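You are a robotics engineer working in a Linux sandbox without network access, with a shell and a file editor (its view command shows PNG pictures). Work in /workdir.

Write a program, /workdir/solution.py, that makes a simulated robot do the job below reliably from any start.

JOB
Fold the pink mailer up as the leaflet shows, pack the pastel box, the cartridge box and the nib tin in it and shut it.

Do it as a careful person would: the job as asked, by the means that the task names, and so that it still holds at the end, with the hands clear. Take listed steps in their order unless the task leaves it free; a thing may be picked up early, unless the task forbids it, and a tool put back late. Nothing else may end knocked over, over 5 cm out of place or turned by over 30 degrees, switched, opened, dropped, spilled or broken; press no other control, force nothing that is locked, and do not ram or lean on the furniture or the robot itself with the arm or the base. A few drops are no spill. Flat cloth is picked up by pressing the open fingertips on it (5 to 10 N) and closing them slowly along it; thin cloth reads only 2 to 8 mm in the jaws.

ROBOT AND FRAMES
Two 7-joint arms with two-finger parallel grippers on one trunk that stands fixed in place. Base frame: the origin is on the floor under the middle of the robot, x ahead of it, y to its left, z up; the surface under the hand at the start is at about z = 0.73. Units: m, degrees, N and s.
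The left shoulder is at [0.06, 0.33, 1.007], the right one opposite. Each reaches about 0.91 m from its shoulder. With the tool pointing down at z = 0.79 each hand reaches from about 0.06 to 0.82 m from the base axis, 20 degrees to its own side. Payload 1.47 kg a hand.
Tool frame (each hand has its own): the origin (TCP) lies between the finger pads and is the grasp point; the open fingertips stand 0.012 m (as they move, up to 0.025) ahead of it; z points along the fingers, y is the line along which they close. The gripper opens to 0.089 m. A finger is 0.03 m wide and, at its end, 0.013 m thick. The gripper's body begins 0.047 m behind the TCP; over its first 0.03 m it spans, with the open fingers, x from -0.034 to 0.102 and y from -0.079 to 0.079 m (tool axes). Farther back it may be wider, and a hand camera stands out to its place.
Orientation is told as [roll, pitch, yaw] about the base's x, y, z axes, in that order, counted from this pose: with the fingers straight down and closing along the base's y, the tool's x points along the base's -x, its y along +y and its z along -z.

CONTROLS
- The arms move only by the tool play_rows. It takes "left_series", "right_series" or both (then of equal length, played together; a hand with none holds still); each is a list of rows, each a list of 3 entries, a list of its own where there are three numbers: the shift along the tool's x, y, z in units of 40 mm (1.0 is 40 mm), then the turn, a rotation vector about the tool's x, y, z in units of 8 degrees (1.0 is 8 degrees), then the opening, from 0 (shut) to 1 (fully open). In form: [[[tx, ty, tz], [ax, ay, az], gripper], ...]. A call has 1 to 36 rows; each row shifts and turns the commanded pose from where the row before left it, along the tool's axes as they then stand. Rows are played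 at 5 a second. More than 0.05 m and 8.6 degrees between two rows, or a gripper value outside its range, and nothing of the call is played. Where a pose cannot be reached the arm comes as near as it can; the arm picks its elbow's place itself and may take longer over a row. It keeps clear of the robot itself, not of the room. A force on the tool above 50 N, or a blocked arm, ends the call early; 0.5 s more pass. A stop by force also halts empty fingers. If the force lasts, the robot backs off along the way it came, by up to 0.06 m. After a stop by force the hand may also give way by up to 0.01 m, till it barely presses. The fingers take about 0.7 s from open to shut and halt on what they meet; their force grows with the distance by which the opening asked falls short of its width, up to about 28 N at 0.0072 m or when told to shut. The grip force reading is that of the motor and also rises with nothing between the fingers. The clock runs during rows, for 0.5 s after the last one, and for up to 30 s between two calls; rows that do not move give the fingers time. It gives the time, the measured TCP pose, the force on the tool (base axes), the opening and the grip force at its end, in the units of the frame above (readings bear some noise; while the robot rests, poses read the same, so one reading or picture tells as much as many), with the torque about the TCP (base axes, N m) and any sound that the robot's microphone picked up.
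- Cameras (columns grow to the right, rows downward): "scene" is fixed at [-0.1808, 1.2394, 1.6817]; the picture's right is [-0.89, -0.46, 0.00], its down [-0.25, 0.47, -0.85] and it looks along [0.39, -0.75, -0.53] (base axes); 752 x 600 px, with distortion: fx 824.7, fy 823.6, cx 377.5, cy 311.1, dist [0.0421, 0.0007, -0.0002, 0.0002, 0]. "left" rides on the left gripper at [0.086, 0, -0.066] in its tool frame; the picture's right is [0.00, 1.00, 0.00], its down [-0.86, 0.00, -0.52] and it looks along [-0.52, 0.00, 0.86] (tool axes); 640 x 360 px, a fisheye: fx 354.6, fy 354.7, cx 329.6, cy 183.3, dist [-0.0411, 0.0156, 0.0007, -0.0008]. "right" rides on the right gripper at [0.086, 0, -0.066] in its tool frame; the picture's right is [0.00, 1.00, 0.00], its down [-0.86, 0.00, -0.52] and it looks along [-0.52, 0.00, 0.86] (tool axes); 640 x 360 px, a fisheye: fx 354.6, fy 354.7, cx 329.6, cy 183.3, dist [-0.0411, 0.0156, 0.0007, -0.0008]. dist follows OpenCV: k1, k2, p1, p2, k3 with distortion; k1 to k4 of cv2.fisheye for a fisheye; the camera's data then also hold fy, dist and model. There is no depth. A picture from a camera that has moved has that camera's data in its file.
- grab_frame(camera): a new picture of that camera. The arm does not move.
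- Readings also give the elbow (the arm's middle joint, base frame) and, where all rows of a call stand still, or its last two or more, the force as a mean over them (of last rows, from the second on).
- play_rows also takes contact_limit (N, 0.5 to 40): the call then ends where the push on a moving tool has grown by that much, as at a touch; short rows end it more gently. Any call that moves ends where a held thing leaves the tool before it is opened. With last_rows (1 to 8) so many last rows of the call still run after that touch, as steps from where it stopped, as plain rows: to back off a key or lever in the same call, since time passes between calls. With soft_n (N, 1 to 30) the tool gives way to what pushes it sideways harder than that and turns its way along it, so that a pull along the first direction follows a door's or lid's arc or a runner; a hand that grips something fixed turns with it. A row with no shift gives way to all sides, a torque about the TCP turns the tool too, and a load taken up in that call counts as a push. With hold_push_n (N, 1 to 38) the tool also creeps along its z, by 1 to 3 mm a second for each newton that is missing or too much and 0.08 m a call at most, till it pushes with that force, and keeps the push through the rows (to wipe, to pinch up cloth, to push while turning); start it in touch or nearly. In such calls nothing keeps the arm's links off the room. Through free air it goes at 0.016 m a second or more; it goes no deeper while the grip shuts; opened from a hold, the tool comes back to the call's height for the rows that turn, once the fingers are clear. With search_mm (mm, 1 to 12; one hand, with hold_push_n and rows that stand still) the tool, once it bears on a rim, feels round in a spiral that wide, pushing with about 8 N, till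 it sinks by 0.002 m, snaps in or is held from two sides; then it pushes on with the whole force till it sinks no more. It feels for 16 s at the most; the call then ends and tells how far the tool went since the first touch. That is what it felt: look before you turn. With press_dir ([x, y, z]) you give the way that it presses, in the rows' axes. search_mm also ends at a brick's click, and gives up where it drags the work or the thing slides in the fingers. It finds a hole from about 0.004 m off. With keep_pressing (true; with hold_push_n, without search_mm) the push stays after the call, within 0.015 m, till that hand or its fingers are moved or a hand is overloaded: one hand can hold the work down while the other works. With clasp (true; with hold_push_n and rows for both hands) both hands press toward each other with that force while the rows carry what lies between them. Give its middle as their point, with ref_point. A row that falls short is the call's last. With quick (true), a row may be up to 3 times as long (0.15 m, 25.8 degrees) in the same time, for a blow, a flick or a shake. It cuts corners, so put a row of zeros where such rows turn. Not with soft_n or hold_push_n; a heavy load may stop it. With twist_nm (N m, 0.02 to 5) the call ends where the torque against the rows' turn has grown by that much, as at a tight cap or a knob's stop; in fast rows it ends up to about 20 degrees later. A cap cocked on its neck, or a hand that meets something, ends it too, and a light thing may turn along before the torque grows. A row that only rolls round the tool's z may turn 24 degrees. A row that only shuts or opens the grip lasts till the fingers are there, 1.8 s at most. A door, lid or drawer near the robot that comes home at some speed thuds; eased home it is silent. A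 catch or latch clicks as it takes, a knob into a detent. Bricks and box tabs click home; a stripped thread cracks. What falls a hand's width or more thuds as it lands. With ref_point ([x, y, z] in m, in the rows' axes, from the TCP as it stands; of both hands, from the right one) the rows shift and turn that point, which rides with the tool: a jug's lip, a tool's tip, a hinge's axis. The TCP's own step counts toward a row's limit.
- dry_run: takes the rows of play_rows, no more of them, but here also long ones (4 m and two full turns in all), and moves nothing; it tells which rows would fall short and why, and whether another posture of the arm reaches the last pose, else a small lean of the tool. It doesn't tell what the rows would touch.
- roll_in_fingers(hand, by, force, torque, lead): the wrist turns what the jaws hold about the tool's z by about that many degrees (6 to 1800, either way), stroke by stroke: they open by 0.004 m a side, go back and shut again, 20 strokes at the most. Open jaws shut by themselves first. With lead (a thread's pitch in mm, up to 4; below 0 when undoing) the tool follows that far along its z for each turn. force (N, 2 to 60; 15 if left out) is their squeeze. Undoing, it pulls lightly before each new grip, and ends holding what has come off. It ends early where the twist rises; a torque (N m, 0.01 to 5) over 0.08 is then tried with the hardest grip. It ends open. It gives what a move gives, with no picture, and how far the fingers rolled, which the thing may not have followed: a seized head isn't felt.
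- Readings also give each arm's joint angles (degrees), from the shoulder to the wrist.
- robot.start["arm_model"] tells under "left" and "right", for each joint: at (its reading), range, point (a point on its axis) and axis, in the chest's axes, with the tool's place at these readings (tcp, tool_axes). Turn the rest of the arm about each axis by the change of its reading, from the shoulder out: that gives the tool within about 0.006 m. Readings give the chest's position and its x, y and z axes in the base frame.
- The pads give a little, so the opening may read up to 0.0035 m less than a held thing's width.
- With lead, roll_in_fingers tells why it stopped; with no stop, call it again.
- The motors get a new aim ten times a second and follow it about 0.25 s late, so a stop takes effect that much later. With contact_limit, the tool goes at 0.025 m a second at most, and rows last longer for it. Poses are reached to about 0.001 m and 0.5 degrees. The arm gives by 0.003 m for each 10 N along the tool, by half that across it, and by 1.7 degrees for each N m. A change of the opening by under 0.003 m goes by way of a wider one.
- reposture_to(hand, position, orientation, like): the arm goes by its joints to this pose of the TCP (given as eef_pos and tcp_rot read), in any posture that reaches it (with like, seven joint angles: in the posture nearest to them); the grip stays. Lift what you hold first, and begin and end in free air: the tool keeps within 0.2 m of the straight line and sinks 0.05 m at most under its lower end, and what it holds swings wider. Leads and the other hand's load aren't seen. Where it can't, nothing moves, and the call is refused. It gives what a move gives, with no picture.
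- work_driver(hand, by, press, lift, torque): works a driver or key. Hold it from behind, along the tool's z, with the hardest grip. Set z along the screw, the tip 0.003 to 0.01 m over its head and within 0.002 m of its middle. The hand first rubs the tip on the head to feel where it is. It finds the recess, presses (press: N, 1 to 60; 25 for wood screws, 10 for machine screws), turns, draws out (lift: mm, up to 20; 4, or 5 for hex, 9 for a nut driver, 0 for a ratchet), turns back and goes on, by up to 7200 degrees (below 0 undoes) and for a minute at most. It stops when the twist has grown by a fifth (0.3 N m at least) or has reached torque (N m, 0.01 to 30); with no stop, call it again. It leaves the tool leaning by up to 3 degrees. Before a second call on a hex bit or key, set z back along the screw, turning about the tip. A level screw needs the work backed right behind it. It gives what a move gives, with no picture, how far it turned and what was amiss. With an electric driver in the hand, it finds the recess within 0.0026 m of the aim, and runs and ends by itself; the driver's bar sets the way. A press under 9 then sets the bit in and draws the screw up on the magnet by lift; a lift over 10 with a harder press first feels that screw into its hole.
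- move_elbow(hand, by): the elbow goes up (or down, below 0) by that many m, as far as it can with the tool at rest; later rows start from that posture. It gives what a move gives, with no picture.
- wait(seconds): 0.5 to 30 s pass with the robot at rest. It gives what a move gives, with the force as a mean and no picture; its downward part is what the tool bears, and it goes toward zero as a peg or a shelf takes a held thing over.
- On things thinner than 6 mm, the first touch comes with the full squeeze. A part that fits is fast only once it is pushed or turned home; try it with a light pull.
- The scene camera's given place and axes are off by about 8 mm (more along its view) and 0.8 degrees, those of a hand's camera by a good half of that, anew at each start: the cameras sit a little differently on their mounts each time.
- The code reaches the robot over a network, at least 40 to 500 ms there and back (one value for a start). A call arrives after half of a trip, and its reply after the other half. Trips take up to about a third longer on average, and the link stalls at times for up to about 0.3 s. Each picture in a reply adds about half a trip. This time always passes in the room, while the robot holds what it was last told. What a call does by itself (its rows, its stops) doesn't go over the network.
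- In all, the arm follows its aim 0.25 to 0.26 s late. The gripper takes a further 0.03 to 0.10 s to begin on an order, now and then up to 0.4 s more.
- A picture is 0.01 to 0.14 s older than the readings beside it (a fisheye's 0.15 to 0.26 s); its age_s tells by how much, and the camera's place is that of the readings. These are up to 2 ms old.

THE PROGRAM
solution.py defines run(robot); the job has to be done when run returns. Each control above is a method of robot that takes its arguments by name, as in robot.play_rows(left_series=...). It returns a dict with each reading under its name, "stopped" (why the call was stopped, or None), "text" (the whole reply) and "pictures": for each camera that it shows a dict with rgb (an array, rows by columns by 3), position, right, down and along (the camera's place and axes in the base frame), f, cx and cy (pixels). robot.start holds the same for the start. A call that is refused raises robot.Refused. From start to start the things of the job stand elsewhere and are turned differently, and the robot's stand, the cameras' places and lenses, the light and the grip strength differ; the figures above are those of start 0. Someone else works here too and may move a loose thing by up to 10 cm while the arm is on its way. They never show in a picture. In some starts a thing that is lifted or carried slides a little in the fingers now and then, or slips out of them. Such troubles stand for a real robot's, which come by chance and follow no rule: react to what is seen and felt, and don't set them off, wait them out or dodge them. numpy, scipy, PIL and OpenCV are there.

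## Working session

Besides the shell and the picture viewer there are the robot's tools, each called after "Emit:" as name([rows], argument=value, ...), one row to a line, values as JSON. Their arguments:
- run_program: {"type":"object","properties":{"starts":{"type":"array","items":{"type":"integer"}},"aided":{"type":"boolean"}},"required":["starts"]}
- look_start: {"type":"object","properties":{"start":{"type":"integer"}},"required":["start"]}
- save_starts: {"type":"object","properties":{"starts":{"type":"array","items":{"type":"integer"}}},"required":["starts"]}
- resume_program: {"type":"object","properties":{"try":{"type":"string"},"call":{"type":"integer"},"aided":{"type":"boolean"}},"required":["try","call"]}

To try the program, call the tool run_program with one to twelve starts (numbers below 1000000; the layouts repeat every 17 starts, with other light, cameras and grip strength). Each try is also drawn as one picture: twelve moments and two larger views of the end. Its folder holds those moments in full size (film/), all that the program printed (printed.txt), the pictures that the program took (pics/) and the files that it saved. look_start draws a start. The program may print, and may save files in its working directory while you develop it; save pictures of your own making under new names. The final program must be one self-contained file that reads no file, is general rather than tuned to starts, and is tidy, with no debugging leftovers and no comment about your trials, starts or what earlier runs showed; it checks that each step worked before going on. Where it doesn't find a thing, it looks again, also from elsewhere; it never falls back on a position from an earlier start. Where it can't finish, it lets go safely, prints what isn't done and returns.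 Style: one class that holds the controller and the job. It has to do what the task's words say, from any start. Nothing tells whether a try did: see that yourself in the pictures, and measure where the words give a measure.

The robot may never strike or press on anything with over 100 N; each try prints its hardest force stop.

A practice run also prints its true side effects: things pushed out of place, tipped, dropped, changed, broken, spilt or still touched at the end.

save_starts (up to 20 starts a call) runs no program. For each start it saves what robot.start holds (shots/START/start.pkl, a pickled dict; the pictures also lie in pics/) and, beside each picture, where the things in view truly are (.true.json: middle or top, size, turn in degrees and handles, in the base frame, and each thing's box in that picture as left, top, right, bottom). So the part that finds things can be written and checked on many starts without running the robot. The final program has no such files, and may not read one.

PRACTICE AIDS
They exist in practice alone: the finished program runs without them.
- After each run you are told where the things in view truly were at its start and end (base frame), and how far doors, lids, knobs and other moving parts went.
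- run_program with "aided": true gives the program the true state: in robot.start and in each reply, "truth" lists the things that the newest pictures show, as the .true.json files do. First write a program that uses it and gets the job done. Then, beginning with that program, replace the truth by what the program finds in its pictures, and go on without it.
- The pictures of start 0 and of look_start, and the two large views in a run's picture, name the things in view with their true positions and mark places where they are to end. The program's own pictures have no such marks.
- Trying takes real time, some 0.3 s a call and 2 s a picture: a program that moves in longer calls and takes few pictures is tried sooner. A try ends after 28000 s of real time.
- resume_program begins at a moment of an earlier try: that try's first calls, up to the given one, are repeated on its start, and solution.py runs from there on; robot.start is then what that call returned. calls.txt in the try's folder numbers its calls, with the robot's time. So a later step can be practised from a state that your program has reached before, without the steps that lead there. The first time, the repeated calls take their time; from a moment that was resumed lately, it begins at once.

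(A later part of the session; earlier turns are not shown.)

View /workdir/v/a.png

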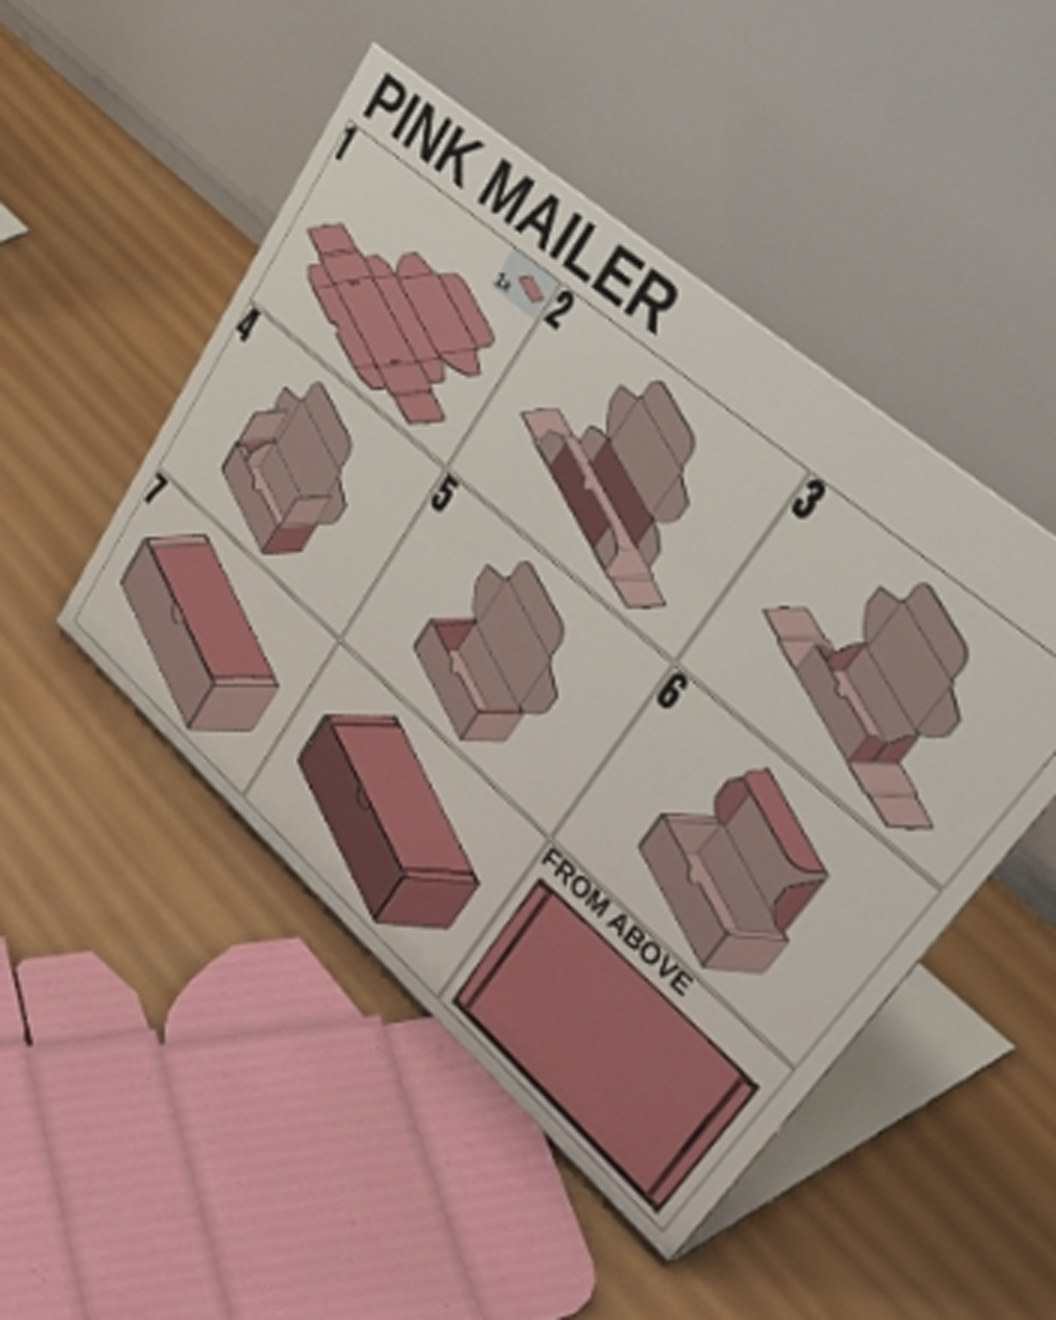

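```bash
cd /workdir; cat > solution.py <<'E'
import numpy as np, time, os, sys
from scipy.spatial.transform import Rotation as Rot
R0=np.diag([-1.,1,-1])
def pose(r,h):
    return np.array(r[h+'_eef_pos'],float), Rot.from_euler('xyz',r[h+'_tcp_rot'],degrees=True).as_matrix()@R0
def rows(p,R,p1,R1,g):
    rv=Rot.from_matrix(R.T@R1).as_rotvec()
    n=int(max(1,np.ceil(np.linalg.norm(p1-p)/0.04),np.ceil(np.degrees(np.linalg.norm(rv))/8)))
    out=[];Rc=R
    for i in range(n):
        out.append([list(Rc.T@(p1-p)/n/0.04),list(np.degrees(rv)/n/8),g])
        Rc=Rc@Rot.from_rotvec(rv/n).as_matrix()
    return out
def E(r,p,y): return Rot.from_euler('xyz',[r,p,y],degrees=True).as_matrix()@R0
def run(robot):
    print(os.getcwd(),os.listdir('.'),sys.path, [a for a in dir(robot) if not a.startswith('_')])
    r=robot.start
    def go(h,p,R,g):
        nonlocal r
        t=time.time()
        r=robot.play_rows(**{h+'_series':rows(*pose(r,h),np.array(p),R,g)})
        print('go',h,p,round(time.time()-t,2),list(r.get('pictures',{})))
        print(r['text'])
    def pic(c):
        t=time.time()
        q=robot.grab_frame(camera=c); print('pic',c,round(time.time()-t,2),list(q.keys()))
        return q
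    go('right',[0.45,-0.14,0.98],E(0,30,0),1)
    q=pic('right'); print(q['text']); print(q.get('truth'))
    go('right',[0.45,-0.24,0.83],E(0,30,0),0)
    pic('right')
    go('right',[0.45,-0.0,0.83],E(0,30,0),0)
    pic('right')
    pic('scene')
    go('right',[0.50,-0.064,0.95],E(0,-25,0),1)
    pic('right')
E
```

```text
(no output)
```

Emit:
run_program(starts=[0], aided=true)

```text
start 0: the program ran to its end; ended at 11 s after 9 calls; force stops 0; side effects: none; picture: runs/002_start0/film.png
truly, at the start (base frame, m): pink mailer middle [0.336, -0.126, 0.731], turned -103.0 degrees; pastel box middle [0.499, 0.161, 0.739], turned -111.0 degrees; pink mailer inside top [0.34, -0.126, 0.733], turned -103.0 degrees; cartridge box middle [0.599, 0.105, 0.738], turned -114.0 degrees; nib tin middle [0.302, 0.188, 0.738], turned -58.0 degrees; pink mailer tuck flap middle [0.553, -0.175, 0.731], turned to -0.0 degrees (shut 90.0, open 0.0); pink mailer lid middle [0.484, -0.159, 0.731], turned to -0.0 degrees (shut 90.0, open 0.0); pink mailer right lid wing middle [0.463, -0.254, 0.731], turned to 0.0 degrees (shut 90.0, open 0.0); pink mailer left lid wing middle [0.506, -0.065, 0.731], turned to 0.0 degrees (shut 90.0, open 0.0); pink mailer back wall middle [0.411, -0.143, 0.731], turned to -0.0 degrees (shut 90.0, open 0.0); mailer leaflet middle [0.752, -0.064, 0.863], turned -92.0 degrees; pink mailer right back ear middle [0.386, -0.246, 0.731], turned to 0.0 degrees (shut 90.0, open 0.0); pink mailer left back ear middle [0.433, -0.039, 0.731], turned to 0.0 degrees (shut 90.0, open 0.0); teal art marker cap middle [0.42, 0.289, 0.74], turned 82.0 degrees; yellow art marker cap middle [0.328, 0.286, 0.74], turned 102.0 degrees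; pink mailer right outer wall middle [0.31, -0.239, 0.731], turned to -0.0 degrees (shut 90.0, open 0.0)
truly, at the end (base frame, m): pink mailer middle [0.336, -0.126, 0.731], turned -103.0 degrees; pastel box middle [0.499, 0.161, 0.739], turned -111.0 degrees; pink mailer inside top [0.34, -0.126, 0.733], turned -103.0 degrees; cartridge box middle [0.599, 0.105, 0.738], turned -114.0 degrees; nib tin middle [0.302, 0.188, 0.738], turned -58.0 degrees; pink mailer left lid wing middle [0.506, -0.065, 0.731], turned to 0.0 degrees (shut 90.0, open 0.0); pink mailer left back ear middle [0.433, -0.039, 0.731], turned to 0.0 degrees (shut 90.0, open 0.0); pink mailer lid middle [0.484, -0.159, 0.731], turned to -0.0 degrees (shut 90.0, open 0.0); pink mailer back wall middle [0.411, -0.143, 0.731], turned to -0.0 degrees (shut 90.0, open 0.0); pink mailer tuck flap middle [0.553, -0.175, 0.731], turned to -0.0 degrees (shut 90.0, open 0.0); pink mailer left outer wall middle [0.362, -0.012, 0.731], turned to -0.0 degrees (shut 90.0, open 0.0); pink mailer left wall top middle [0.369, 0.018, 0.731], turned to -0.0 degrees (shut 90.0, open 0.0); pink mailer left inner wall middle [0.376, 0.047, 0.731], turned to -0.0 degrees (shut 90.0, open 0.0); mailer leaflet middle [0.752, -0.064, 0.863], turned -92.0 degrees; pink mailer right lid wing middle [0.463, -0.254, 0.731], turned to 0.0 degrees (shut 90.0, open 0.0); pink mailer right back ear middle [0.386, -0.246, 0.731], turned to 0.0 degrees (shut 90.0, open 0.0)
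truly, parts that move: pink mailer tuck flap turns from 90 (shut) to 0 (open) degrees: -0 at the start, -0 to -0 on the way, -0 at the end; pink mailer lid turns from 90 (shut) to 0 (open) degrees: -0 at the start, -0 to -0 on the way, -0 at the end; pink mailer right lid wing turns from 90 (shut) to 0 (open) degrees: 0 at the start, 0 to 0 on the way, 0 at the end; pink mailer left lid wing turns from 90 (shut) to 0 (open) degrees: 0 at the start, 0 to 0 on the way, 0 at the end; pink mailer back wall turns from 90 (shut) to 0 (open) degrees: -0 at the start, -0 to -0 on the way, -0 at the end; pink mailer right back ear turns from 90 (shut) to 0 (open) degrees: 0 at the start, 0 to 0 on the way, 0 at the end; pink mailer left back ear turns from 90 (shut) to 0 (open) degrees: 0 at the start, 0 to 0 on the way, 0 at the end; pink mailer right outer wall turns from 90 (shut) to 0 (open) degrees: -0 at the start, -0 to -0 on the way, -0 at the end
_finger_gap: 0.0887
left_finger_force: 0.0
left_joint angles: [38.9, -18.2, -15.2, 122.1, -4.8, 75.6, -154.3]
left_elbow: [0.0363, 0.3706, 1.3033]
right_eef_pos: [0.4462, -0.2366, 0.826]
right_tcp_rot: [-0.2, 30.3, 0.0]
right_contact_force: [-0.4, 0.3, -0.9]
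right_moment: [0.0, -0.01, -0.02]
right_finger_gap: 0.0
right_finger_force: 22.9
right_joint angles: [-50.4, 52.1, 73.7, 110.9, -35.2, 86.8, -138.2]
right_elbow: [0.2536, -0.4852, 1.1735]
right joints allow a turn about the tool's z of: [340.0, -50.0]
chest position: [-0.0002, 0.0001, 1.007]
chest axes: [[1.0, 0.0, 0.0001], [0.0, 1.0, -0.0001], [-0.0001, 0.0001, 1.0]]
pic right 2.35 ['stopped', 'text', 'taken', 'truth', 'pictures']
go right [0.45, -0.0, 0.83] 3.03 []
time: 7.1
left_eef_pos: [0.4225, 0.1886, 1.0441]
left_tcp_rot: [0.0, 0.0, 0.0]
left_contact_force: [0.2, 0.9, -0.5]
left_moment: [0.01, 0.0, 0.0]
left_finger_gap: 0.0887
left_finger_force: 0.1
left_joint angles: [38.9, -18.2, -15.2, 122.0, -4.8, 75.6, -154.3]
left_elbow: [0.0363, 0.3706, 1.3033]
right_eef_pos: [0.4558, -0.004, 0.8358]
right_tcp_rot: [-0.2, 29.9, 0.0]
right_contact_force: [0.6, 0.4, -0.5]
right_moment: [-0.01, 0.02, -0.01]
right_finger_gap: 0.0
right_finger_force: 22.7
right_joint angles: [-12.3, 60.8, 67.5, 85.8, -31.4, 87.9, -122.0]
right_elbow: [0.3326, -0.3405, 1.1331]
right joints allow a turn about the tool's z of: [330.0, -70.0]
chest position: [-0.0001, -0.0, 1.007]
chest axes: [[1.0, 0.0, 0.0], [0.0, 1.0, 0.0], [0.0, 0.0, 1.0]]
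pic right 3.16 ['stopped', 'text', 'taken', 'truth', 'pictures']
pic scene 2.8 ['stopped', 'text', 'taken', 'truth', 'pictures']
go right [0.5, -0.064, 0.95] 2.51 []
time: 10.4
left_eef_pos: [0.4226, 0.1886, 1.0441]
left_tcp_rot: [0.0, 0.0, 0.1]
left_contact_force: [0.8, -0.5, 0.4]
left_moment: [-0.01, 0.01, -0.03]
left_finger_gap: 0.0887
left_finger_force: 0.0
left_joint angles: [38.9, -18.2, -15.2, 122.0, -4.8, 75.6, -154.3]
left_elbow: [0.0363, 0.3706, 1.3033]
right_eef_pos: [0.4973, -0.0669, 0.9502]
right_tcp_rot: [0.4, -25.0, -0.1]
right_contact_force: [-0.2, -0.2, -0.5]
right_moment: [0.01, -0.02, -0.01]
right_finger_gap: 0.0891
right_finger_force: 0.0
right_joint angles: [-57.1, 26.8, 99.2, 127.3, -58.3, 50.7, -105.1]
right_elbow: [0.1733, -0.4074, 1.2701]
right joints allow a turn about the tool's z of: [300.0, -70.0]
chest position: [-0.0001, -0.0, 1.007]
chest axes: [[1.0, 0.0, 0.0], [0.0, 1.0, 0.0], [0.0, 0.0, 1.0]]
pic right 2.25 ['stopped', 'text', 'taken', 'truth', 'pictures']
```

```bash
cd /workdir; ls runs/* runs/002_start0/*; head -c 5000 runs/002_start0/printed.txt; cat runs/002_start0/calls.txt
```

```text
runs/002_start0/calls.txt
runs/002_start0/film.png
runs/002_start0/printed.txt
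runs/002_start0/solution.py

runs/002_start0:
calls.txt
film
film.png
pics
printed.txt
solution.py

runs/002_start0/film:
00_0s.png
01_0s.png
02_7s.png
03_7s.png
04_7s.png
05_7s.png
06_8s.png
07_8s.png
08_8s.png
09_8s.png
10_11s.png
11_11s.png

runs/002_start0/pics:
000_left.json
000_left.png
000_right.json
000_right.png
000_scene.json
000_scene.png
002_right.json
002_right.png
004_right.json
004_right.png
007_right.json
007_right.png
008_scene.json
008_scene.png
010_right.json
010_right.png
go right [0.45, -0.14, 0.98] 1.11 []
time: 1.5
left_eef_pos: [0.4225, 0.1889, 1.0441]
left_tcp_rot: [0.0, 0.0, 0.1]
left_contact_force: [-0.6, 0.3, 0.3]
left_moment: [0.04, 0.01, -0.01]
left_finger_gap: 0.0887
left_finger_force: 0.0
left_joint angles: [38.9, -18.2, -15.2, 122.0, -4.9, 75.6, -154.3]
left_elbow: [0.0363, 0.3706, 1.3033]
right_eef_pos: [0.4491, -0.1399, 0.9802]
right_tcp_rot: [0.1, 29.8, -0.1]
right_contact_force: [-1.1, 0.5, 0.4]
right_moment: [0.0, -0.01, 0.0]
right_finger_gap: 0.089
right_finger_force: 0.2
right_joint angles: [-38.5, 44.6, 82.3, 93.4, -22.2, 102.0, -130.8]
right_elbow: [0.2547, -0.4219, 1.2093]
right joints allow a turn about the tool's z of: [330.0, -80.0]
chest position: [-0.0001, -0.0, 1.007]
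chest axes: [[1.0, 0.0, 0.0], [0.0, 1.0, 0.0], [0.0, 0.0, 1.0]]
pic right 2.64 ['stopped', 'text', 'taken', 'truth', 'pictures']
taken
[{'name': 'pink mailer', 'centre': [0.336, -0.126, 0.731], 'size': [0.176, 0.098, 0.003], 'yaw': -103.0, 'tilt': 0, 'foot_top_z': [0.73, 0.733]}, {'name': 'pastel box', 'centre': [0.499, 0.161, 0.739], 'size': [0.078, 0.05, 0.018], 'yaw': -111.0, 'tilt': 0, 'foot_top_z': [0.73, 0.748]}, {'name': 'pink mailer inside', 'top': [0.34, -0.126, 0.733], 'size': [0.132, 0.071], 'yaw': -103.0}, {'name': 'cartridge box', 'centre': [0.599, 0.105, 0.738], 'size': [0.058, 0.04, 0.017], 'yaw': -114.0, 'tilt': 0, 'foot_top_z': [0.73, 0.747]}, {'name': 'nib tin', 'centre': [0.302, 0.188, 0.738], 'size': [0.06, 0.036, 0.017], 'yaw': -58.0, 'tilt': 0, 'foot_top_z': [0.73, 0.747]}, {'name': 'pink mailer back wall', 'centre': [0.411, -0.143, 0.731], 'moves': 'turns', 'axis': [-0.22, -0.97, 0.0], 'pivot': [0.384, -0.136, 0.731], 'now': -0.0, 'shut_open': [90.0, 0.0]}, {'name': 'pink mailer lid', 'centre': [0.484, -0.159, 0.731], 'moves': 'turns', 'axis': [-0.22, -0.97, 0.0], 'pivot': [0.438, -0.149, 0.731], 'now': -0.0, 'shut_open': [90.0, 0.0]}, {'name': 'pink mailer left lid wing', 'centre': [0.506, -0.065, 0.731], 'handles': [[0.519, -0.05, 0.731]], 'moves': 'turns', 'axis': [0.97, -0.22, 0.0], 'pivot': [0.5, -0.084, 0.731], 'now': 0.0, 'shut_open': [90.0, 0.0]}, {'name': 'pink mailer left back ear', 'centre': [0.433, -0.039, 0.731], 'handles': [[0.433, -0.023, 0.731]], 'moves': 'turns', 'axis': [0.97, -0.22, 0.0], 'pivot': [0.431, -0.06, 0.731], 'now': 0.0, 'shut_open': [90.0, 0.0]}, {'name': 'pink mailer tuck flap', 'centre': [0.553, -0.175, 0.731], 'handles': [[0.569, -0.179, 0.731]], 'moves': 'turns', 'axis': [-0.22, -0.97, 0.0], 'pivot': [0.53, -0.17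, 0.731], 'now': -0.0, 'shut_open': [90.0, 0.0]}, {'name': 'pink mailer right lid wing', 'centre': [0.463, -0.254, 0.731], 'handles': [[0.468, -0.274, 0.731]], 'moves': 'turns', 'axis': [-0.97, 0.22, 0.0], 'pivot': [0.465, -0.234, 0.731], 'now': 0.0, 'shut_open': [90.0, 0.0]}, {'name': 'pink mailer right back ear', 'centre': [0.386, -0.246, 0.731], 'handles': [[0.379, -0.26, 0.731]], 'moves': 'turns', 'axis': [-0.97, 0.22, 0.0], 'pivot': [0.393, -0.226, 0.731], 'now': 0.0, 'shut_open': [90.0, 0.0]}, {'name': 'pink mailer left outer wall', 'centre': [0.362, -0.012, 0.731], 'moves': 'turns', 'axis': [0.97, -0.22, 0.0], 'pivot': [0.356, -0.039, 0.731], 'now': -0.0, 'shut_open': [90.0, 0.0]}, {'name': 'pink mailer right outer wall', 'centre': [0.31, -0.239, 0.731], 'moves': 'turns', 'axis': [-0.97, 0.22, 0.0], 'pivot': [0.317, -0.212, 0.731], 'now': -0.0, 'shut_open': [90.0, 0.0]}, {'name': 'pink mailer left wall top', 'centre': [0.369, 0.018, 0.731], 'moves': 'turns', 'axis': [0.97, -0.22, 0.0], 'pivot': [0.368, 0.014, 0.731], 'now': -0.0, 'shut_open': [90.0, 0.0]}, {'name': 'pink mailer front wall', 'centre': [0.262, -0.108, 0.731], 'moves': 'turns', 'axis': [0.22, 0.97, 0.0], 'pivot': [0.289, -0.115, 0.731], 'now': 0.0, 'shut_open': [90.0, 0.0]}]
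go right [0.45, -0.24, 0.83] 1.81 []
time: 3.9
left_eef_pos: [0.4224, 0.189, 1.0441]
left_tcp_rot: [0.0, 0.0, 0.1]
left_contact_force: [0.2, 0.9, 0.1]
left_moment: [-0.03, -0.02, 0.01]
left_finger_gap: 0.0887
left_finger_force: 0.0
left_joint angles: [38.9, -18.2, -15.2, 122.1, -4.8, 75.6, -154.3]
left_elbow: [0.0363, 0.3706, 1.3033]
right_eef_pos: [0.4462, -0.2366, 0.826]
right_tcp_rot: [-0.2, 30.3, 0.0]
right_contact_force: [-0.4, 0.3, -0.9]
right_moment: [0.0, -0.01, -0.02]
right_finger_gap: 0.0
right_finger_force: 22.9
right_joint angles: [-50.4, 52.1, 73.7, 110.9, -35.2, 86.8, -138.2]
right_elbow: [0.2536, -0.4852, 1.1735]
right joints allow a turn about the tool's z of: [340.0, -50.0]
chest posit1 1.5 s play_rows
2 1.9 s grab_frame
3 3.9 s play_rows
4 4.2 s grab_frame
5 7.1 s play_rows
6 7.5 s grab_frame
7 8.0 s grab_frame
8 10.4 s play_rows
9 10.8 s grab_frame
```

```bash
cd /workdir; python3 -c "
import cv2,numpy as np
d='runs/002_start0/pics/'
ims=[cv2.resize(cv2.imread(d+n+'_right.png'),None,fx=1.5,fy=1.5,interpolation=cv2.INTER_CUBIC)[::-1,::-1] for n in ['002','004','007','010']]
cv2.imwrite('v/a.png',np.vstack([np.hstack(ims[:2]),np.hstack(ims[2:])]))
"
```

```text
(no output)
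```

View /workdir/v/a.png

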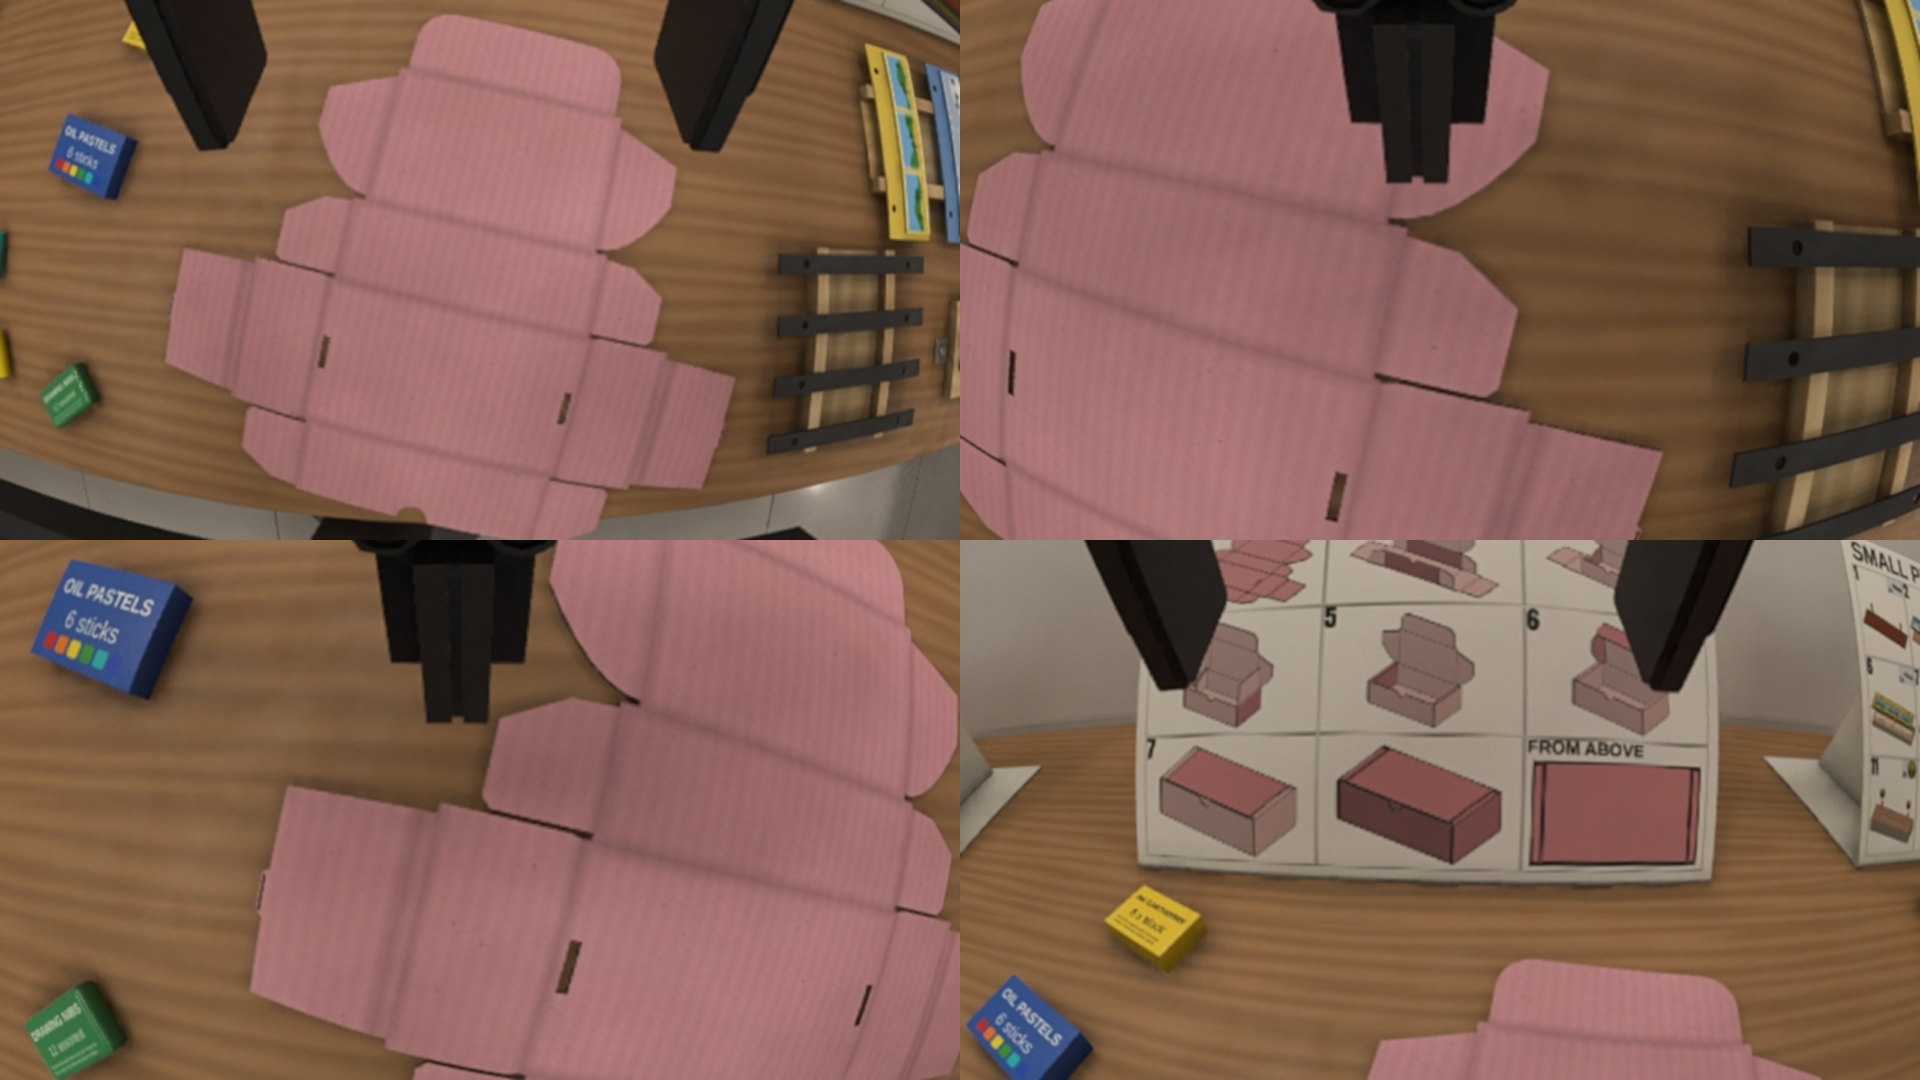

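View /workdir/runs/002_start0/film.png

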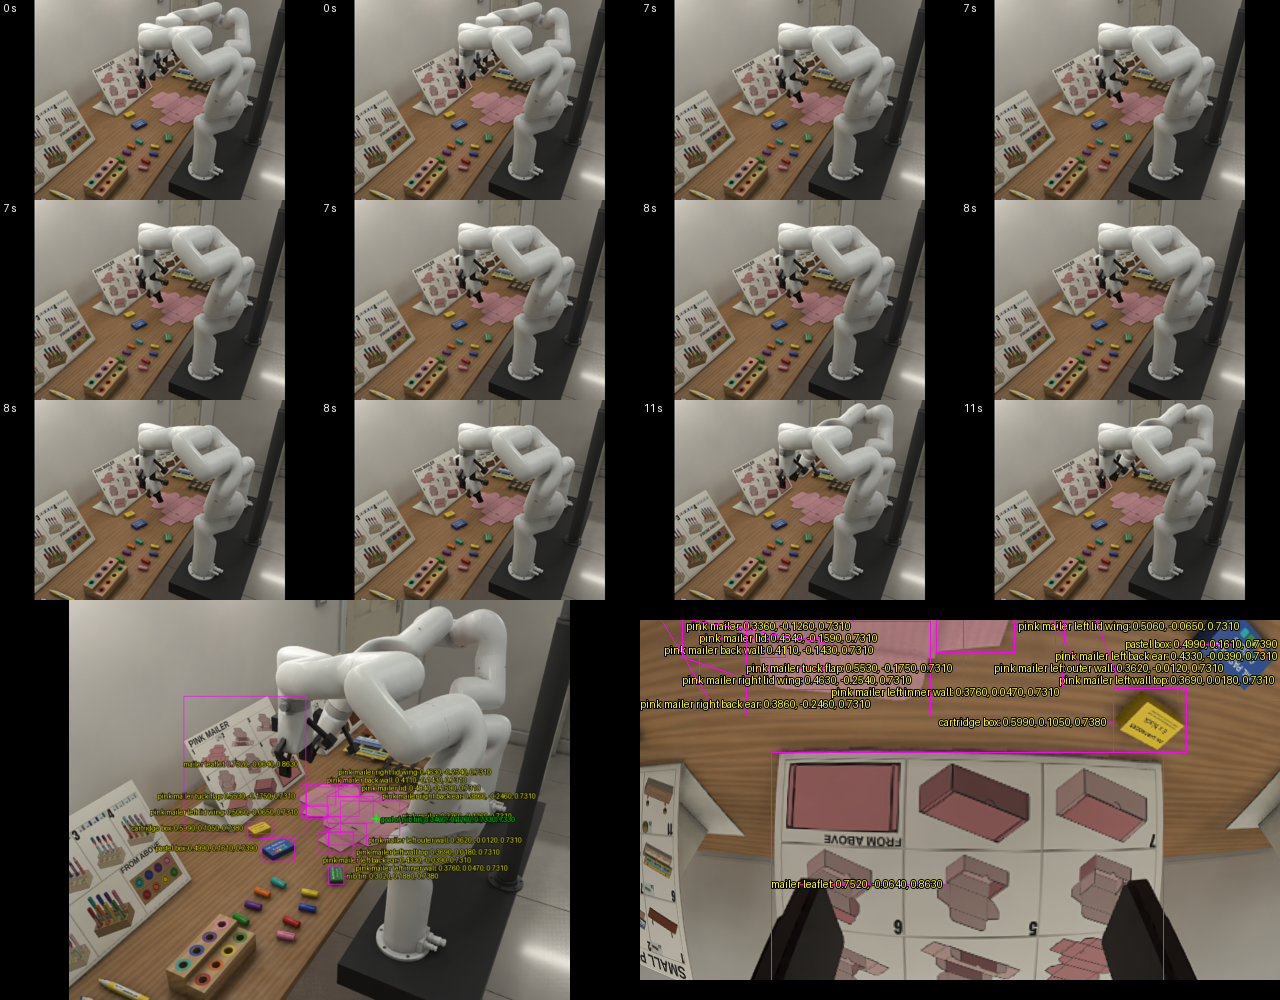

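```bash
cd /workdir; cat > cam.py <<'E'
import numpy as np, cv2, json
def load(path):
    d=json.load(open(path+'.json')); d['rgb']=cv2.imread(path+'.png')[...,::-1].copy(); return d
def project(c,P):
    P=np.asarray(P,float); A=np.array([c['right'],c['down'],c['along']],float)
    q=(P-np.array(c['position']))@A.T
    k=c['dist']
    if c['model']=='fisheye':
        r=np.hypot(q[...,0],q[...,1])+1e-12; t=np.arctan2(r,q[...,2]); t2=t*t
        s=t*(1+t2*(k[0]+t2*(k[1]+t2*(k[2]+t2*k[3]))))/r
        x,y=q[...,0]*s,q[...,1]*s
    else:
        z=np.maximum(q[...,2],1e-3); a,b=q[...,0]/z,q[...,1]/z; r2=a*a+b*b; s=1+r2*(k[0]+r2*(k[1]+r2*k[4]))
        x=a*s+2*k[2]*a*b+k[3]*(r2+2*a*a); y=b*s+k[2]*(r2+2*b*b)+2*k[3]*a*b
    return np.stack([c['f']*x+c['cx'],c['fy']*y+c['cy']],-1)
def rect(c,o,ex,ey,xr,yr,res):
    xs=np.arange(xr[0],xr[1],res); ys=np.arange(yr[1],yr[0],-res)
    X,Y=np.meshgrid(xs,ys); P=np.array(o)+X[...,None]*np.array(ex)+Y[...,None]*np.array(ey)
    uv=project(c,P).astype(np.float32)
    return cv2.remap(c['rgb'],uv[...,0],uv[...,1],cv2.INTER_CUBIC)
E
python3 -c "
from cam import *
a=np.radians(-103); ex=[np.cos(a),np.sin(a),0]; ey=[-np.sin(a),np.cos(a),0]
c=load('runs/002_start0/pics/002_right')
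res=1/3000
im=rect(c,[0.336,-0.126,0.7325],ex,ey,(-0.23,0.23),(-0.13,0.27),res)[...,::-1].copy()
for x in range(-220,230,20):
    u=int((x+230)*3); cv2.line(im,(u,0),(u,1200),(255,255,255) if x%100==0 else (160,160,160),1); cv2.putText(im,str(x),(u,12),0,0.4,(0,255,255))
for y in range(-120,270,20):
    v=int((270-y)*3); cv2.line(im,(0,v),(1400,v),(255,255,255) if y%100==0 else (160,160,160),1); cv2.putText(im,str(y),(0,v),0,0.4,(0,255,255))
cv2.imwrite('v/a.png',im)
"
```

```text
(no output)
```

View /workdir/v/a.png

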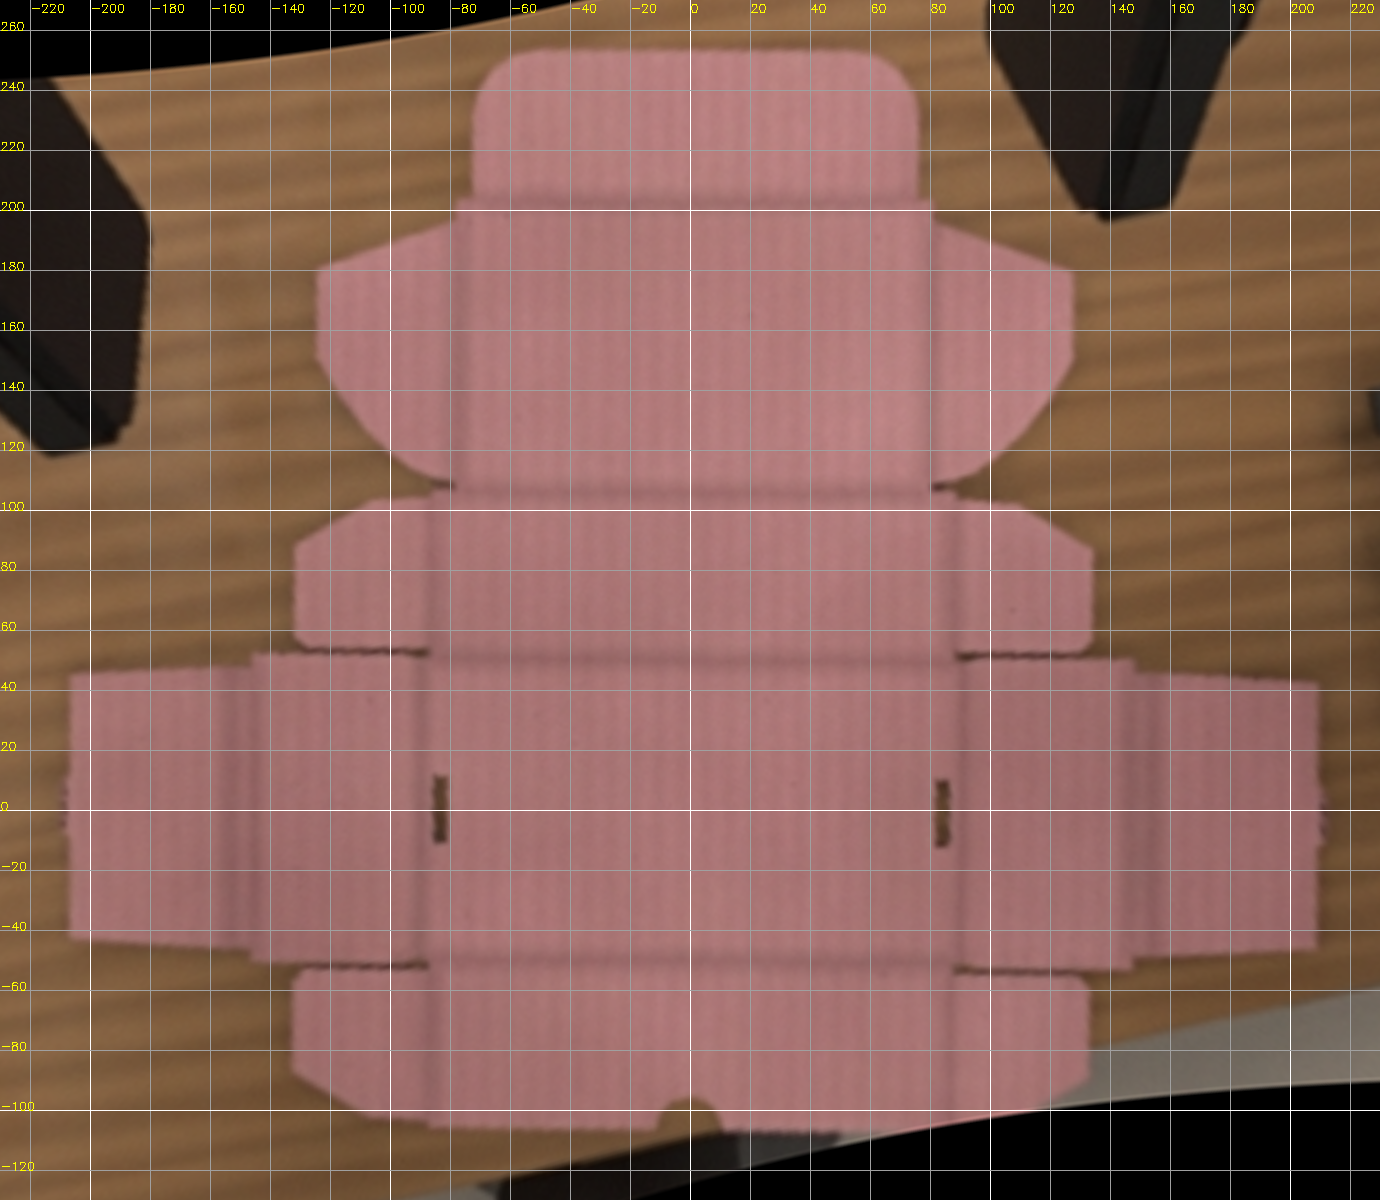

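```bash
cd /workdir; cat > lib.py <<'E'
import numpy as np, time, json
from scipy.spatial.transform import Rotation as Rot
np.set_printoptions(precision=4,suppress=True,linewidth=200)
R0=np.diag([-1.,1,-1])
H=('left','right')
def E(r,p,y): return Rot.from_euler('xyz',[r,p,y],degrees=True).as_matrix()@R0
def rz(a): return Rot.from_euler('z',a,degrees=True).as_matrix()
def rax(ax,a): return Rot.from_rotvec(np.array(ax,float)/np.linalg.norm(ax)*np.radians(a)).as_matrix()
def A(*a): return np.array(a,float)
def tool(z,y):
    z=np.array(z,float); z/=np.linalg.norm(z); y=np.array(y,float); y=y-z*(y@z); y/=np.linalg.norm(y)
    return np.stack([np.cross(y,z),y,z],1)
class Bot:
    def __init__(s,robot,cmd=None):
        s.robot=robot; s.r=robot.start; s.n=0
        if 'left_eef_pos' not in s.r: s.r=robot.wait(seconds=0.5); s.n+=1
        s.cmd={h:s.pose(h) for h in H}
        s.g={h:(0. if s.r[h+'_finger_force']>10 else min(1,s.r[h+'_finger_gap']/0.0887)) for h in H}
    def pose(s,h):
        return np.array(s.r[h+'_eef_pos'],float), E(*s.r[h+'_tcp_rot'])
    def F(s,h): return np.array(s.r[h+'_contact_force'])
    def sync(s,h): s.cmd[h]=s.pose(h)
    def seg(s,a,b,step,rstep):
        (p,R),(p1,R1)=a,b
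        rv=Rot.from_matrix(R.T@R1).as_rotvec()
        n=int(max(1,np.ceil(np.linalg.norm(p1-p)/step-1e-6),np.ceil(np.degrees(np.linalg.norm(rv))/rstep-1e-6)))
        return [(p+(p1-p)*(i+1)/n,R@Rot.from_rotvec(rv*(i+1)/n).as_matrix()) for i in range(n)]
    def rows(s,h,path):
        p,R=s.cmd[h]; out=[]
        for p1,R1,g in path:
            out.append([[float(v) for v in R.T@(p1-p)/0.04],[float(v) for v in np.degrees(Rot.from_matrix(R.T@R1).as_rotvec())/8],float(g)])
            p,R=p1,R1
        return out
    def path(s,h,way,step=0.03,rstep=7):
        cur=s.cmd[h]; g=s.g[h]; out=[]
        for w in way:
            p=cur[0] if w[0] is None else np.array(w[0],float); R=cur[1] if len(w)<2 or w[1] is None else w[1]
            if len(w)>2 and w[2] is not None: g=w[2]
            out+=[(a,b,g) for a,b in s.seg(cur,(p,R),step,rstep)]; cur=(p,R)
        return out
    def play(s,paths,**kw):
        n=max(len(v) for v in paths.values())
        paths={h:v+[v[-1]]*(n-len(v)) for h,v in paths.items()}
        for i in range(0,n,36):
            part={h:v[i:i+36] for h,v in paths.items()}
            s.r=s.robot.play_rows(**{h+'_series':s.rows(h,v) for h,v in part.items()},**kw); s.n+=1
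            for h,v in part.items(): s.cmd[h]=v[-1][:2]; s.g[h]=v[-1][2]
            if s.r['stopped']:
                print('  STOP',s.r['stopped'])
                for h in part: s.sync(h)
                break
        return s.r
    def go(s,h,*way,step=0.03,rstep=7,hold=0,**kw):
        p=s.path(h,way,step,rstep); return s.play({h:p+[p[-1]]*hold},**kw)
    def wait(s,t=0.5): s.r=s.robot.wait(seconds=t); s.n+=1; return s.r
    def pic(s,c):
        q=s.robot.grab_frame(camera=c); s.n+=1; s.truth={t['name'].replace('pink mailer ',''):t for t in q.get('truth',[])}
        return q['pictures'][c]
    def show(s,tag,*hs):
        for h in hs or H:
            p,R=s.pose(h); print(f'[{s.n}] {tag} {h[0]} t={s.r["time"]} p={p} err={np.round((p-s.cmd[h][0])*1000,1)} rerr={np.round(np.degrees(Rot.from_matrix(R@s.cmd[h][1].T).as_rotvec()),1)} F={s.F(h)} M={s.r[h+"_moment"]} gap={s.r[h+"_finger_gap"]}')
    def angles(s,tag=''):
        t=s.truth
        print('   truth',tag,t['pink mailer']['centre'] if 'pink mailer' in t else None,(t['pink mailer']['yaw'],t['pink mailer']['tilt']) if 'pink mailer' in t else '',{k:v['now'] for k,v in t.items() if 'now' in v})
E
cat > solution.py <<'E'
import sys; sys.path.insert(0,'/workdir')
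from lib import *
def run(robot):
    b=Bot(robot)
    b.go('right',(A(0.45,-0.24,0.87),E(0,30,0),0)); b.show('a','right')
    b.wait(); b.show('w','right'); b.wait(); b.show('w','right')
    b.go('right',(A(0.45,-0.10,0.90),E(0,0,0),0),hold=2); b.show('a','right')
    b.wait(); b.show('w','right')
    # left camera looks at right gripper from +y
    Rl=tool([0.0,-np.cos(np.radians(31)),-np.sin(np.radians(31))],[1,0,0])
    if Rl[2,0]>0: Rl=tool(Rl[:,2],-Rl[:,1])
    print(Rl)
    b.go('left',(A(0.45,0.10,1.0),E(-45,0,-0),1),hold=2); b.show('l','left')
    b.go('left',(A(0.45,0.07,0.90),tool([0,-0.7,-0.7],[-1,0,0]),1),hold=2); b.show('l','left'); print(b.r['text'])
    b.pic('left')
    b.go('right',(None,E(0,0,-90),0),hold=2); b.show('a','right')
    b.pic('left')
    b.go('right',(None,None,1),hold=4); b.show('a','right')
    b.pic('left')
    b.pic('scene')
E
```

```text
(no output)
```

Emit:
run_program(starts=[0])

```text
start 0: the program ran to its end; ended at 24 s after 13 calls; force stops 0; side effects: none; picture: runs/003_start0/film.png
truly, at the start (base frame, m): pink mailer middle [0.336, -0.126, 0.731], turned -103.0 degrees; pastel box middle [0.499, 0.161, 0.739], turned -111.0 degrees; pink mailer inside top [0.34, -0.126, 0.733], turned -103.0 degrees; cartridge box middle [0.599, 0.105, 0.738], turned -114.0 degrees; nib tin middle [0.302, 0.188, 0.738], turned -58.0 degrees; pink mailer tuck flap middle [0.553, -0.175, 0.731], turned to -0.0 degrees (shut 90.0, open 0.0); pink mailer lid middle [0.484, -0.159, 0.731], turned to -0.0 degrees (shut 90.0, open 0.0); pink mailer right lid wing middle [0.463, -0.254, 0.731], turned to 0.0 degrees (shut 90.0, open 0.0); pink mailer left lid wing middle [0.506, -0.065, 0.731], turned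 to 0.0 degrees (shut 90.0, open 0.0); pink mailer back wall middle [0.411, -0.143, 0.731], turned to -0.0 degrees (shut 90.0, open 0.0); mailer leaflet middle [0.752, -0.064, 0.863], turned -92.0 degrees; pink mailer right back ear middle [0.386, -0.246, 0.731], turned to 0.0 degrees (shut 90.0, open 0.0); pink mailer left back ear middle [0.433, -0.039, 0.731], turned to 0.0 degrees (shut 90.0, open 0.0); teal art marker cap middle [0.42, 0.289, 0.74], turned 82.0 degrees; yellow art marker cap middle [0.328, 0.286, 0.74], turned 102.0 degrees; pink mailer right outer wall middle [0.31, -0.239, 0.731], turned to -0.0 degrees (shut 90.0, open 0.0)
truly, at the end (base frame, m): pink mailer middle [0.336, -0.126, 0.731], turned -103.0 degrees; pastel box middle [0.499, 0.161, 0.739], turned -111.0 degrees; pink mailer inside top [0.34, -0.126, 0.733], turned -103.0 degrees; cartridge box middle [0.599, 0.105, 0.738], turned -114.0 degrees; nib tin middle [0.302, 0.188, 0.738], turned -58.0 degrees; pink mailer back wall middle [0.411, -0.143, 0.731], turned to -0.0 degrees (shut 90.0, open 0.0); pink mailer left back ear middle [0.433, -0.039, 0.731], turned to 0.0 degrees (shut 90.0, open 0.0); pink mailer left lid wing middle [0.506, -0.065, 0.731], turned to 0.0 degrees (shut 90.0, open 0.0); pink mailer lid middle [0.484, -0.159, 0.731], turned to -0.0 degrees (shut 90.0, open 0.0); pink mailer left inner wall middle [0.376, 0.047, 0.731], turned to -0.0 degrees (shut 90.0, open 0.0); pink mailer left wall top middle [0.369, 0.018, 0.731], turned to -0.0 degrees (shut 90.0, open 0.0); pink mailer left outer wall middle [0.362, -0.012, 0.731], turned to -0.0 degrees (shut 90.0, open 0.0); pink mailer tuck flap middle [0.553, -0.175, 0.731], turned to -0.0 degrees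 (shut 90.0, open 0.0); pink mailer right lid wing middle [0.463, -0.254, 0.731], turned to 0.0 degrees (shut 90.0, open 0.0); pink mailer right back ear middle [0.386, -0.246, 0.731], turned to 0.0 degrees (shut 90.0, open 0.0); pink mailer left front ear middle [0.287, -0.005, 0.731], turned to -0.0 degrees (shut 90.0, open 0.0)
truly, parts that move: pink mailer tuck flap turns from 90 (shut) to 0 (open) degrees: -0 at the start, -0 to -0 on the way, -0 at the end; pink mailer lid turns from 90 (shut) to 0 (open) degrees: -0 at the start, -0 to -0 on the way, -0 at the end; pink mailer right lid wing turns from 90 (shut) to 0 (open) degrees: 0 at the start, 0 to 0 on the way, 0 at the end; pink mailer left lid wing turns from 90 (shut) to 0 (open) degrees: 0 at the start, 0 to 0 on the way, 0 at the end; pink mailer back wall turns from 90 (shut) to 0 (open) degrees: -0 at the start, -0 to -0 on the way, -0 at the end; pink mailer right back ear turns from 90 (shut) to 0 (open) degrees: 0 at the start, 0 to 0 on the way, 0 at the end; pink mailer left back ear turns from 90 (shut) to 0 (open) degrees: 0 at the start, 0 to 0 on the way, 0 at the end; pink mailer right outer wall turns from 90 (shut) to 0 (open) degrees: -0 at the start, -0 to -0 on the way, -0 at the end
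[1] a r t=1.7 p=[ 0.4478 -0.2374  0.87  ] err=[-2.2  2.6  0. ] rerr=[-0.  -0.1 -0. ] F=[-1.2  0.6  0.7] M=[-0.01, -0.03, 0.0] gap=0.0
[2] w r t=3.1 p=[ 0.4482 -0.2374  0.8702] err=[-1.8  2.6  0.2] rerr=[-0.1 -0.2  0. ] F=[ 0.4 -0.1  0.2] M=[-0.01, 0.0, -0.01] gap=0.0
[3] w r t=4.4 p=[ 0.4482 -0.2374  0.8702] err=[-1.8  2.6  0.2] rerr=[-0.  -0.2 -0. ] F=[ 0.2  0.  -1. ] M=[0.04, -0.02, 0.01] gap=0.0
[4] a r t=6.7 p=[ 0.4466 -0.0972  0.8968] err=[-3.4  2.8 -3.2] rerr=[ 0.2  0.2 -0. ] F=[-0.5  0.4  0.9] M=[0.01, 0.03, 0.03] gap=0.0
[5] w r t=8.1 p=[ 0.4466 -0.0973  0.8968] err=[-3.4  2.7 -3.2] rerr=[ 0.2  0.2 -0. ] F=[-0.5  0.  -0.2] M=[0.03, -0.01, -0.02] gap=0.0
[[ 0.      1.      0.    ]
 [ 0.515   0.     -0.8572]
 [-0.8572  0.     -0.515 ]]
[6] l l t=10.7 p=[0.4494 0.0999 1.0001] err=[-0.6 -0.1  0.1] rerr=[-0.1  0.1  0. ] F=[-0.3  0.  -0.5] M=[0.0, -0.02, -0.02] gap=0.0887
[7] l l t=14.6 p=[0.4496 0.0697 0.9015] err=[-0.4 -0.3  1.5] rerr=[ 0.2 -0.1 -0.1] F=[-0.5  0.  -0.4] M=[-0.02, -0.02, 0.02] gap=0.0887
time: 14.6
left_eef_pos: [0.4496, 0.0697, 0.9015]
left_tcp_rot: [-0.2, 44.8, 89.8]
left_contact_force: [-0.5, 0.0, -0.4]
left_mean force: [-0.32, -0.29, -0.25]
left_moment: [-0.02, -0.02, 0.02]
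left_finger_gap: 0.0887
left_finger_force: 0.0
left_joint angles: [93.9, -0.6, -74.6, 137.2, 64.3, 46.9, -118.9]
left_elbow: [0.1093, 0.3157, 1.3001]
right_eef_pos: [0.4466, -0.0974, 0.8968]
right_tcp_rot: [0.2, 0.2, 0.0]
right_contact_force: [0.5, 0.3, 0.6]
right_mean force: [0.13, 0.14, -0.04]
right_moment: [0.03, -0.02, 0.04]
right_finger_gap: 0.0
right_finger_force: 22.8
right_joint angles: [-51.7, 37.5, 91.8, 124.5, -42.1, 64.2, -117.8]
right_elbow: [0.2121, -0.4371, 1.2417]
left joints allow a turn about the tool's z of: [140.0, -300.0]
chest position: [-0.0001, -0.0, 1.007]
chest axes: [[1.0, 0.0, 0.0], [0.0, 1.0, 0.0], [0.0, 0.0, 1.0]]
[9] a r t=19.0 p=[ 0.4499 -0.1     0.8987] err=[-0.1  0.  -1.3] rerr=[-0.1  0.2 -0.1] F=[0.  0.4 0.3] M=[0.02, -0.02, 0.01] gap=0.0
[11] a r t=22.4 p=[ 0.4498 -0.1     0.8987] err=[-0.2  0.  -1.3] rerr=[-0.1  0.2 -0. ] F=[-0.9  0.6  0.2] M=[0.02, 0.02, 0.0] gap=0.0888
```

```bash
cd /workdir; ls runs/003_start0/pics; python3 -c "
from cam import *
import glob
f=sorted(glob.glob('runs/003_start0/pics/0*_left.png'))[1:]
ims=[]
for n,o in zip(f,[(0.4466,-0.0974,0.8968),(0.4499,-0.1,0.8987),(0.4498,-0.1,0.8987)]):
    c=load(n[:-4]); im=rect(c,o,[1,0,0],[0,0,1],(-0.11,0.11),(-0.04,0.14),1/3000)[...,::-1].copy()
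    im=(255*(im/255.)**0.55).astype(np.uint8)
    for x in range(-100,110,20):
        u=int((x+110)*3); cv2.line(im,(u,0),(u,1200),(160,160,160),1); cv2.putText(im,str(x),(u,12),0,0.4,(0,255,255))
    for y in range(-40,140,20):
        v=int((140-y)*3); cv2.line(im,(0,v),(1400,v),(160,160,160),1); cv2.putText(im,str(y),(0,v),0,0.4,(0,255,255))
    ims.append(im)
cv2.imwrite('v/a.png',np.hstack(ims))
"
```

```text
000_left.json
000_left.png
000_right.json
000_right.png
000_scene.json
000_scene.png
010_left.json
010_left.png
012_left.json
012_left.png
015_left.json
015_left.png
016_scene.json
016_scene.png
```

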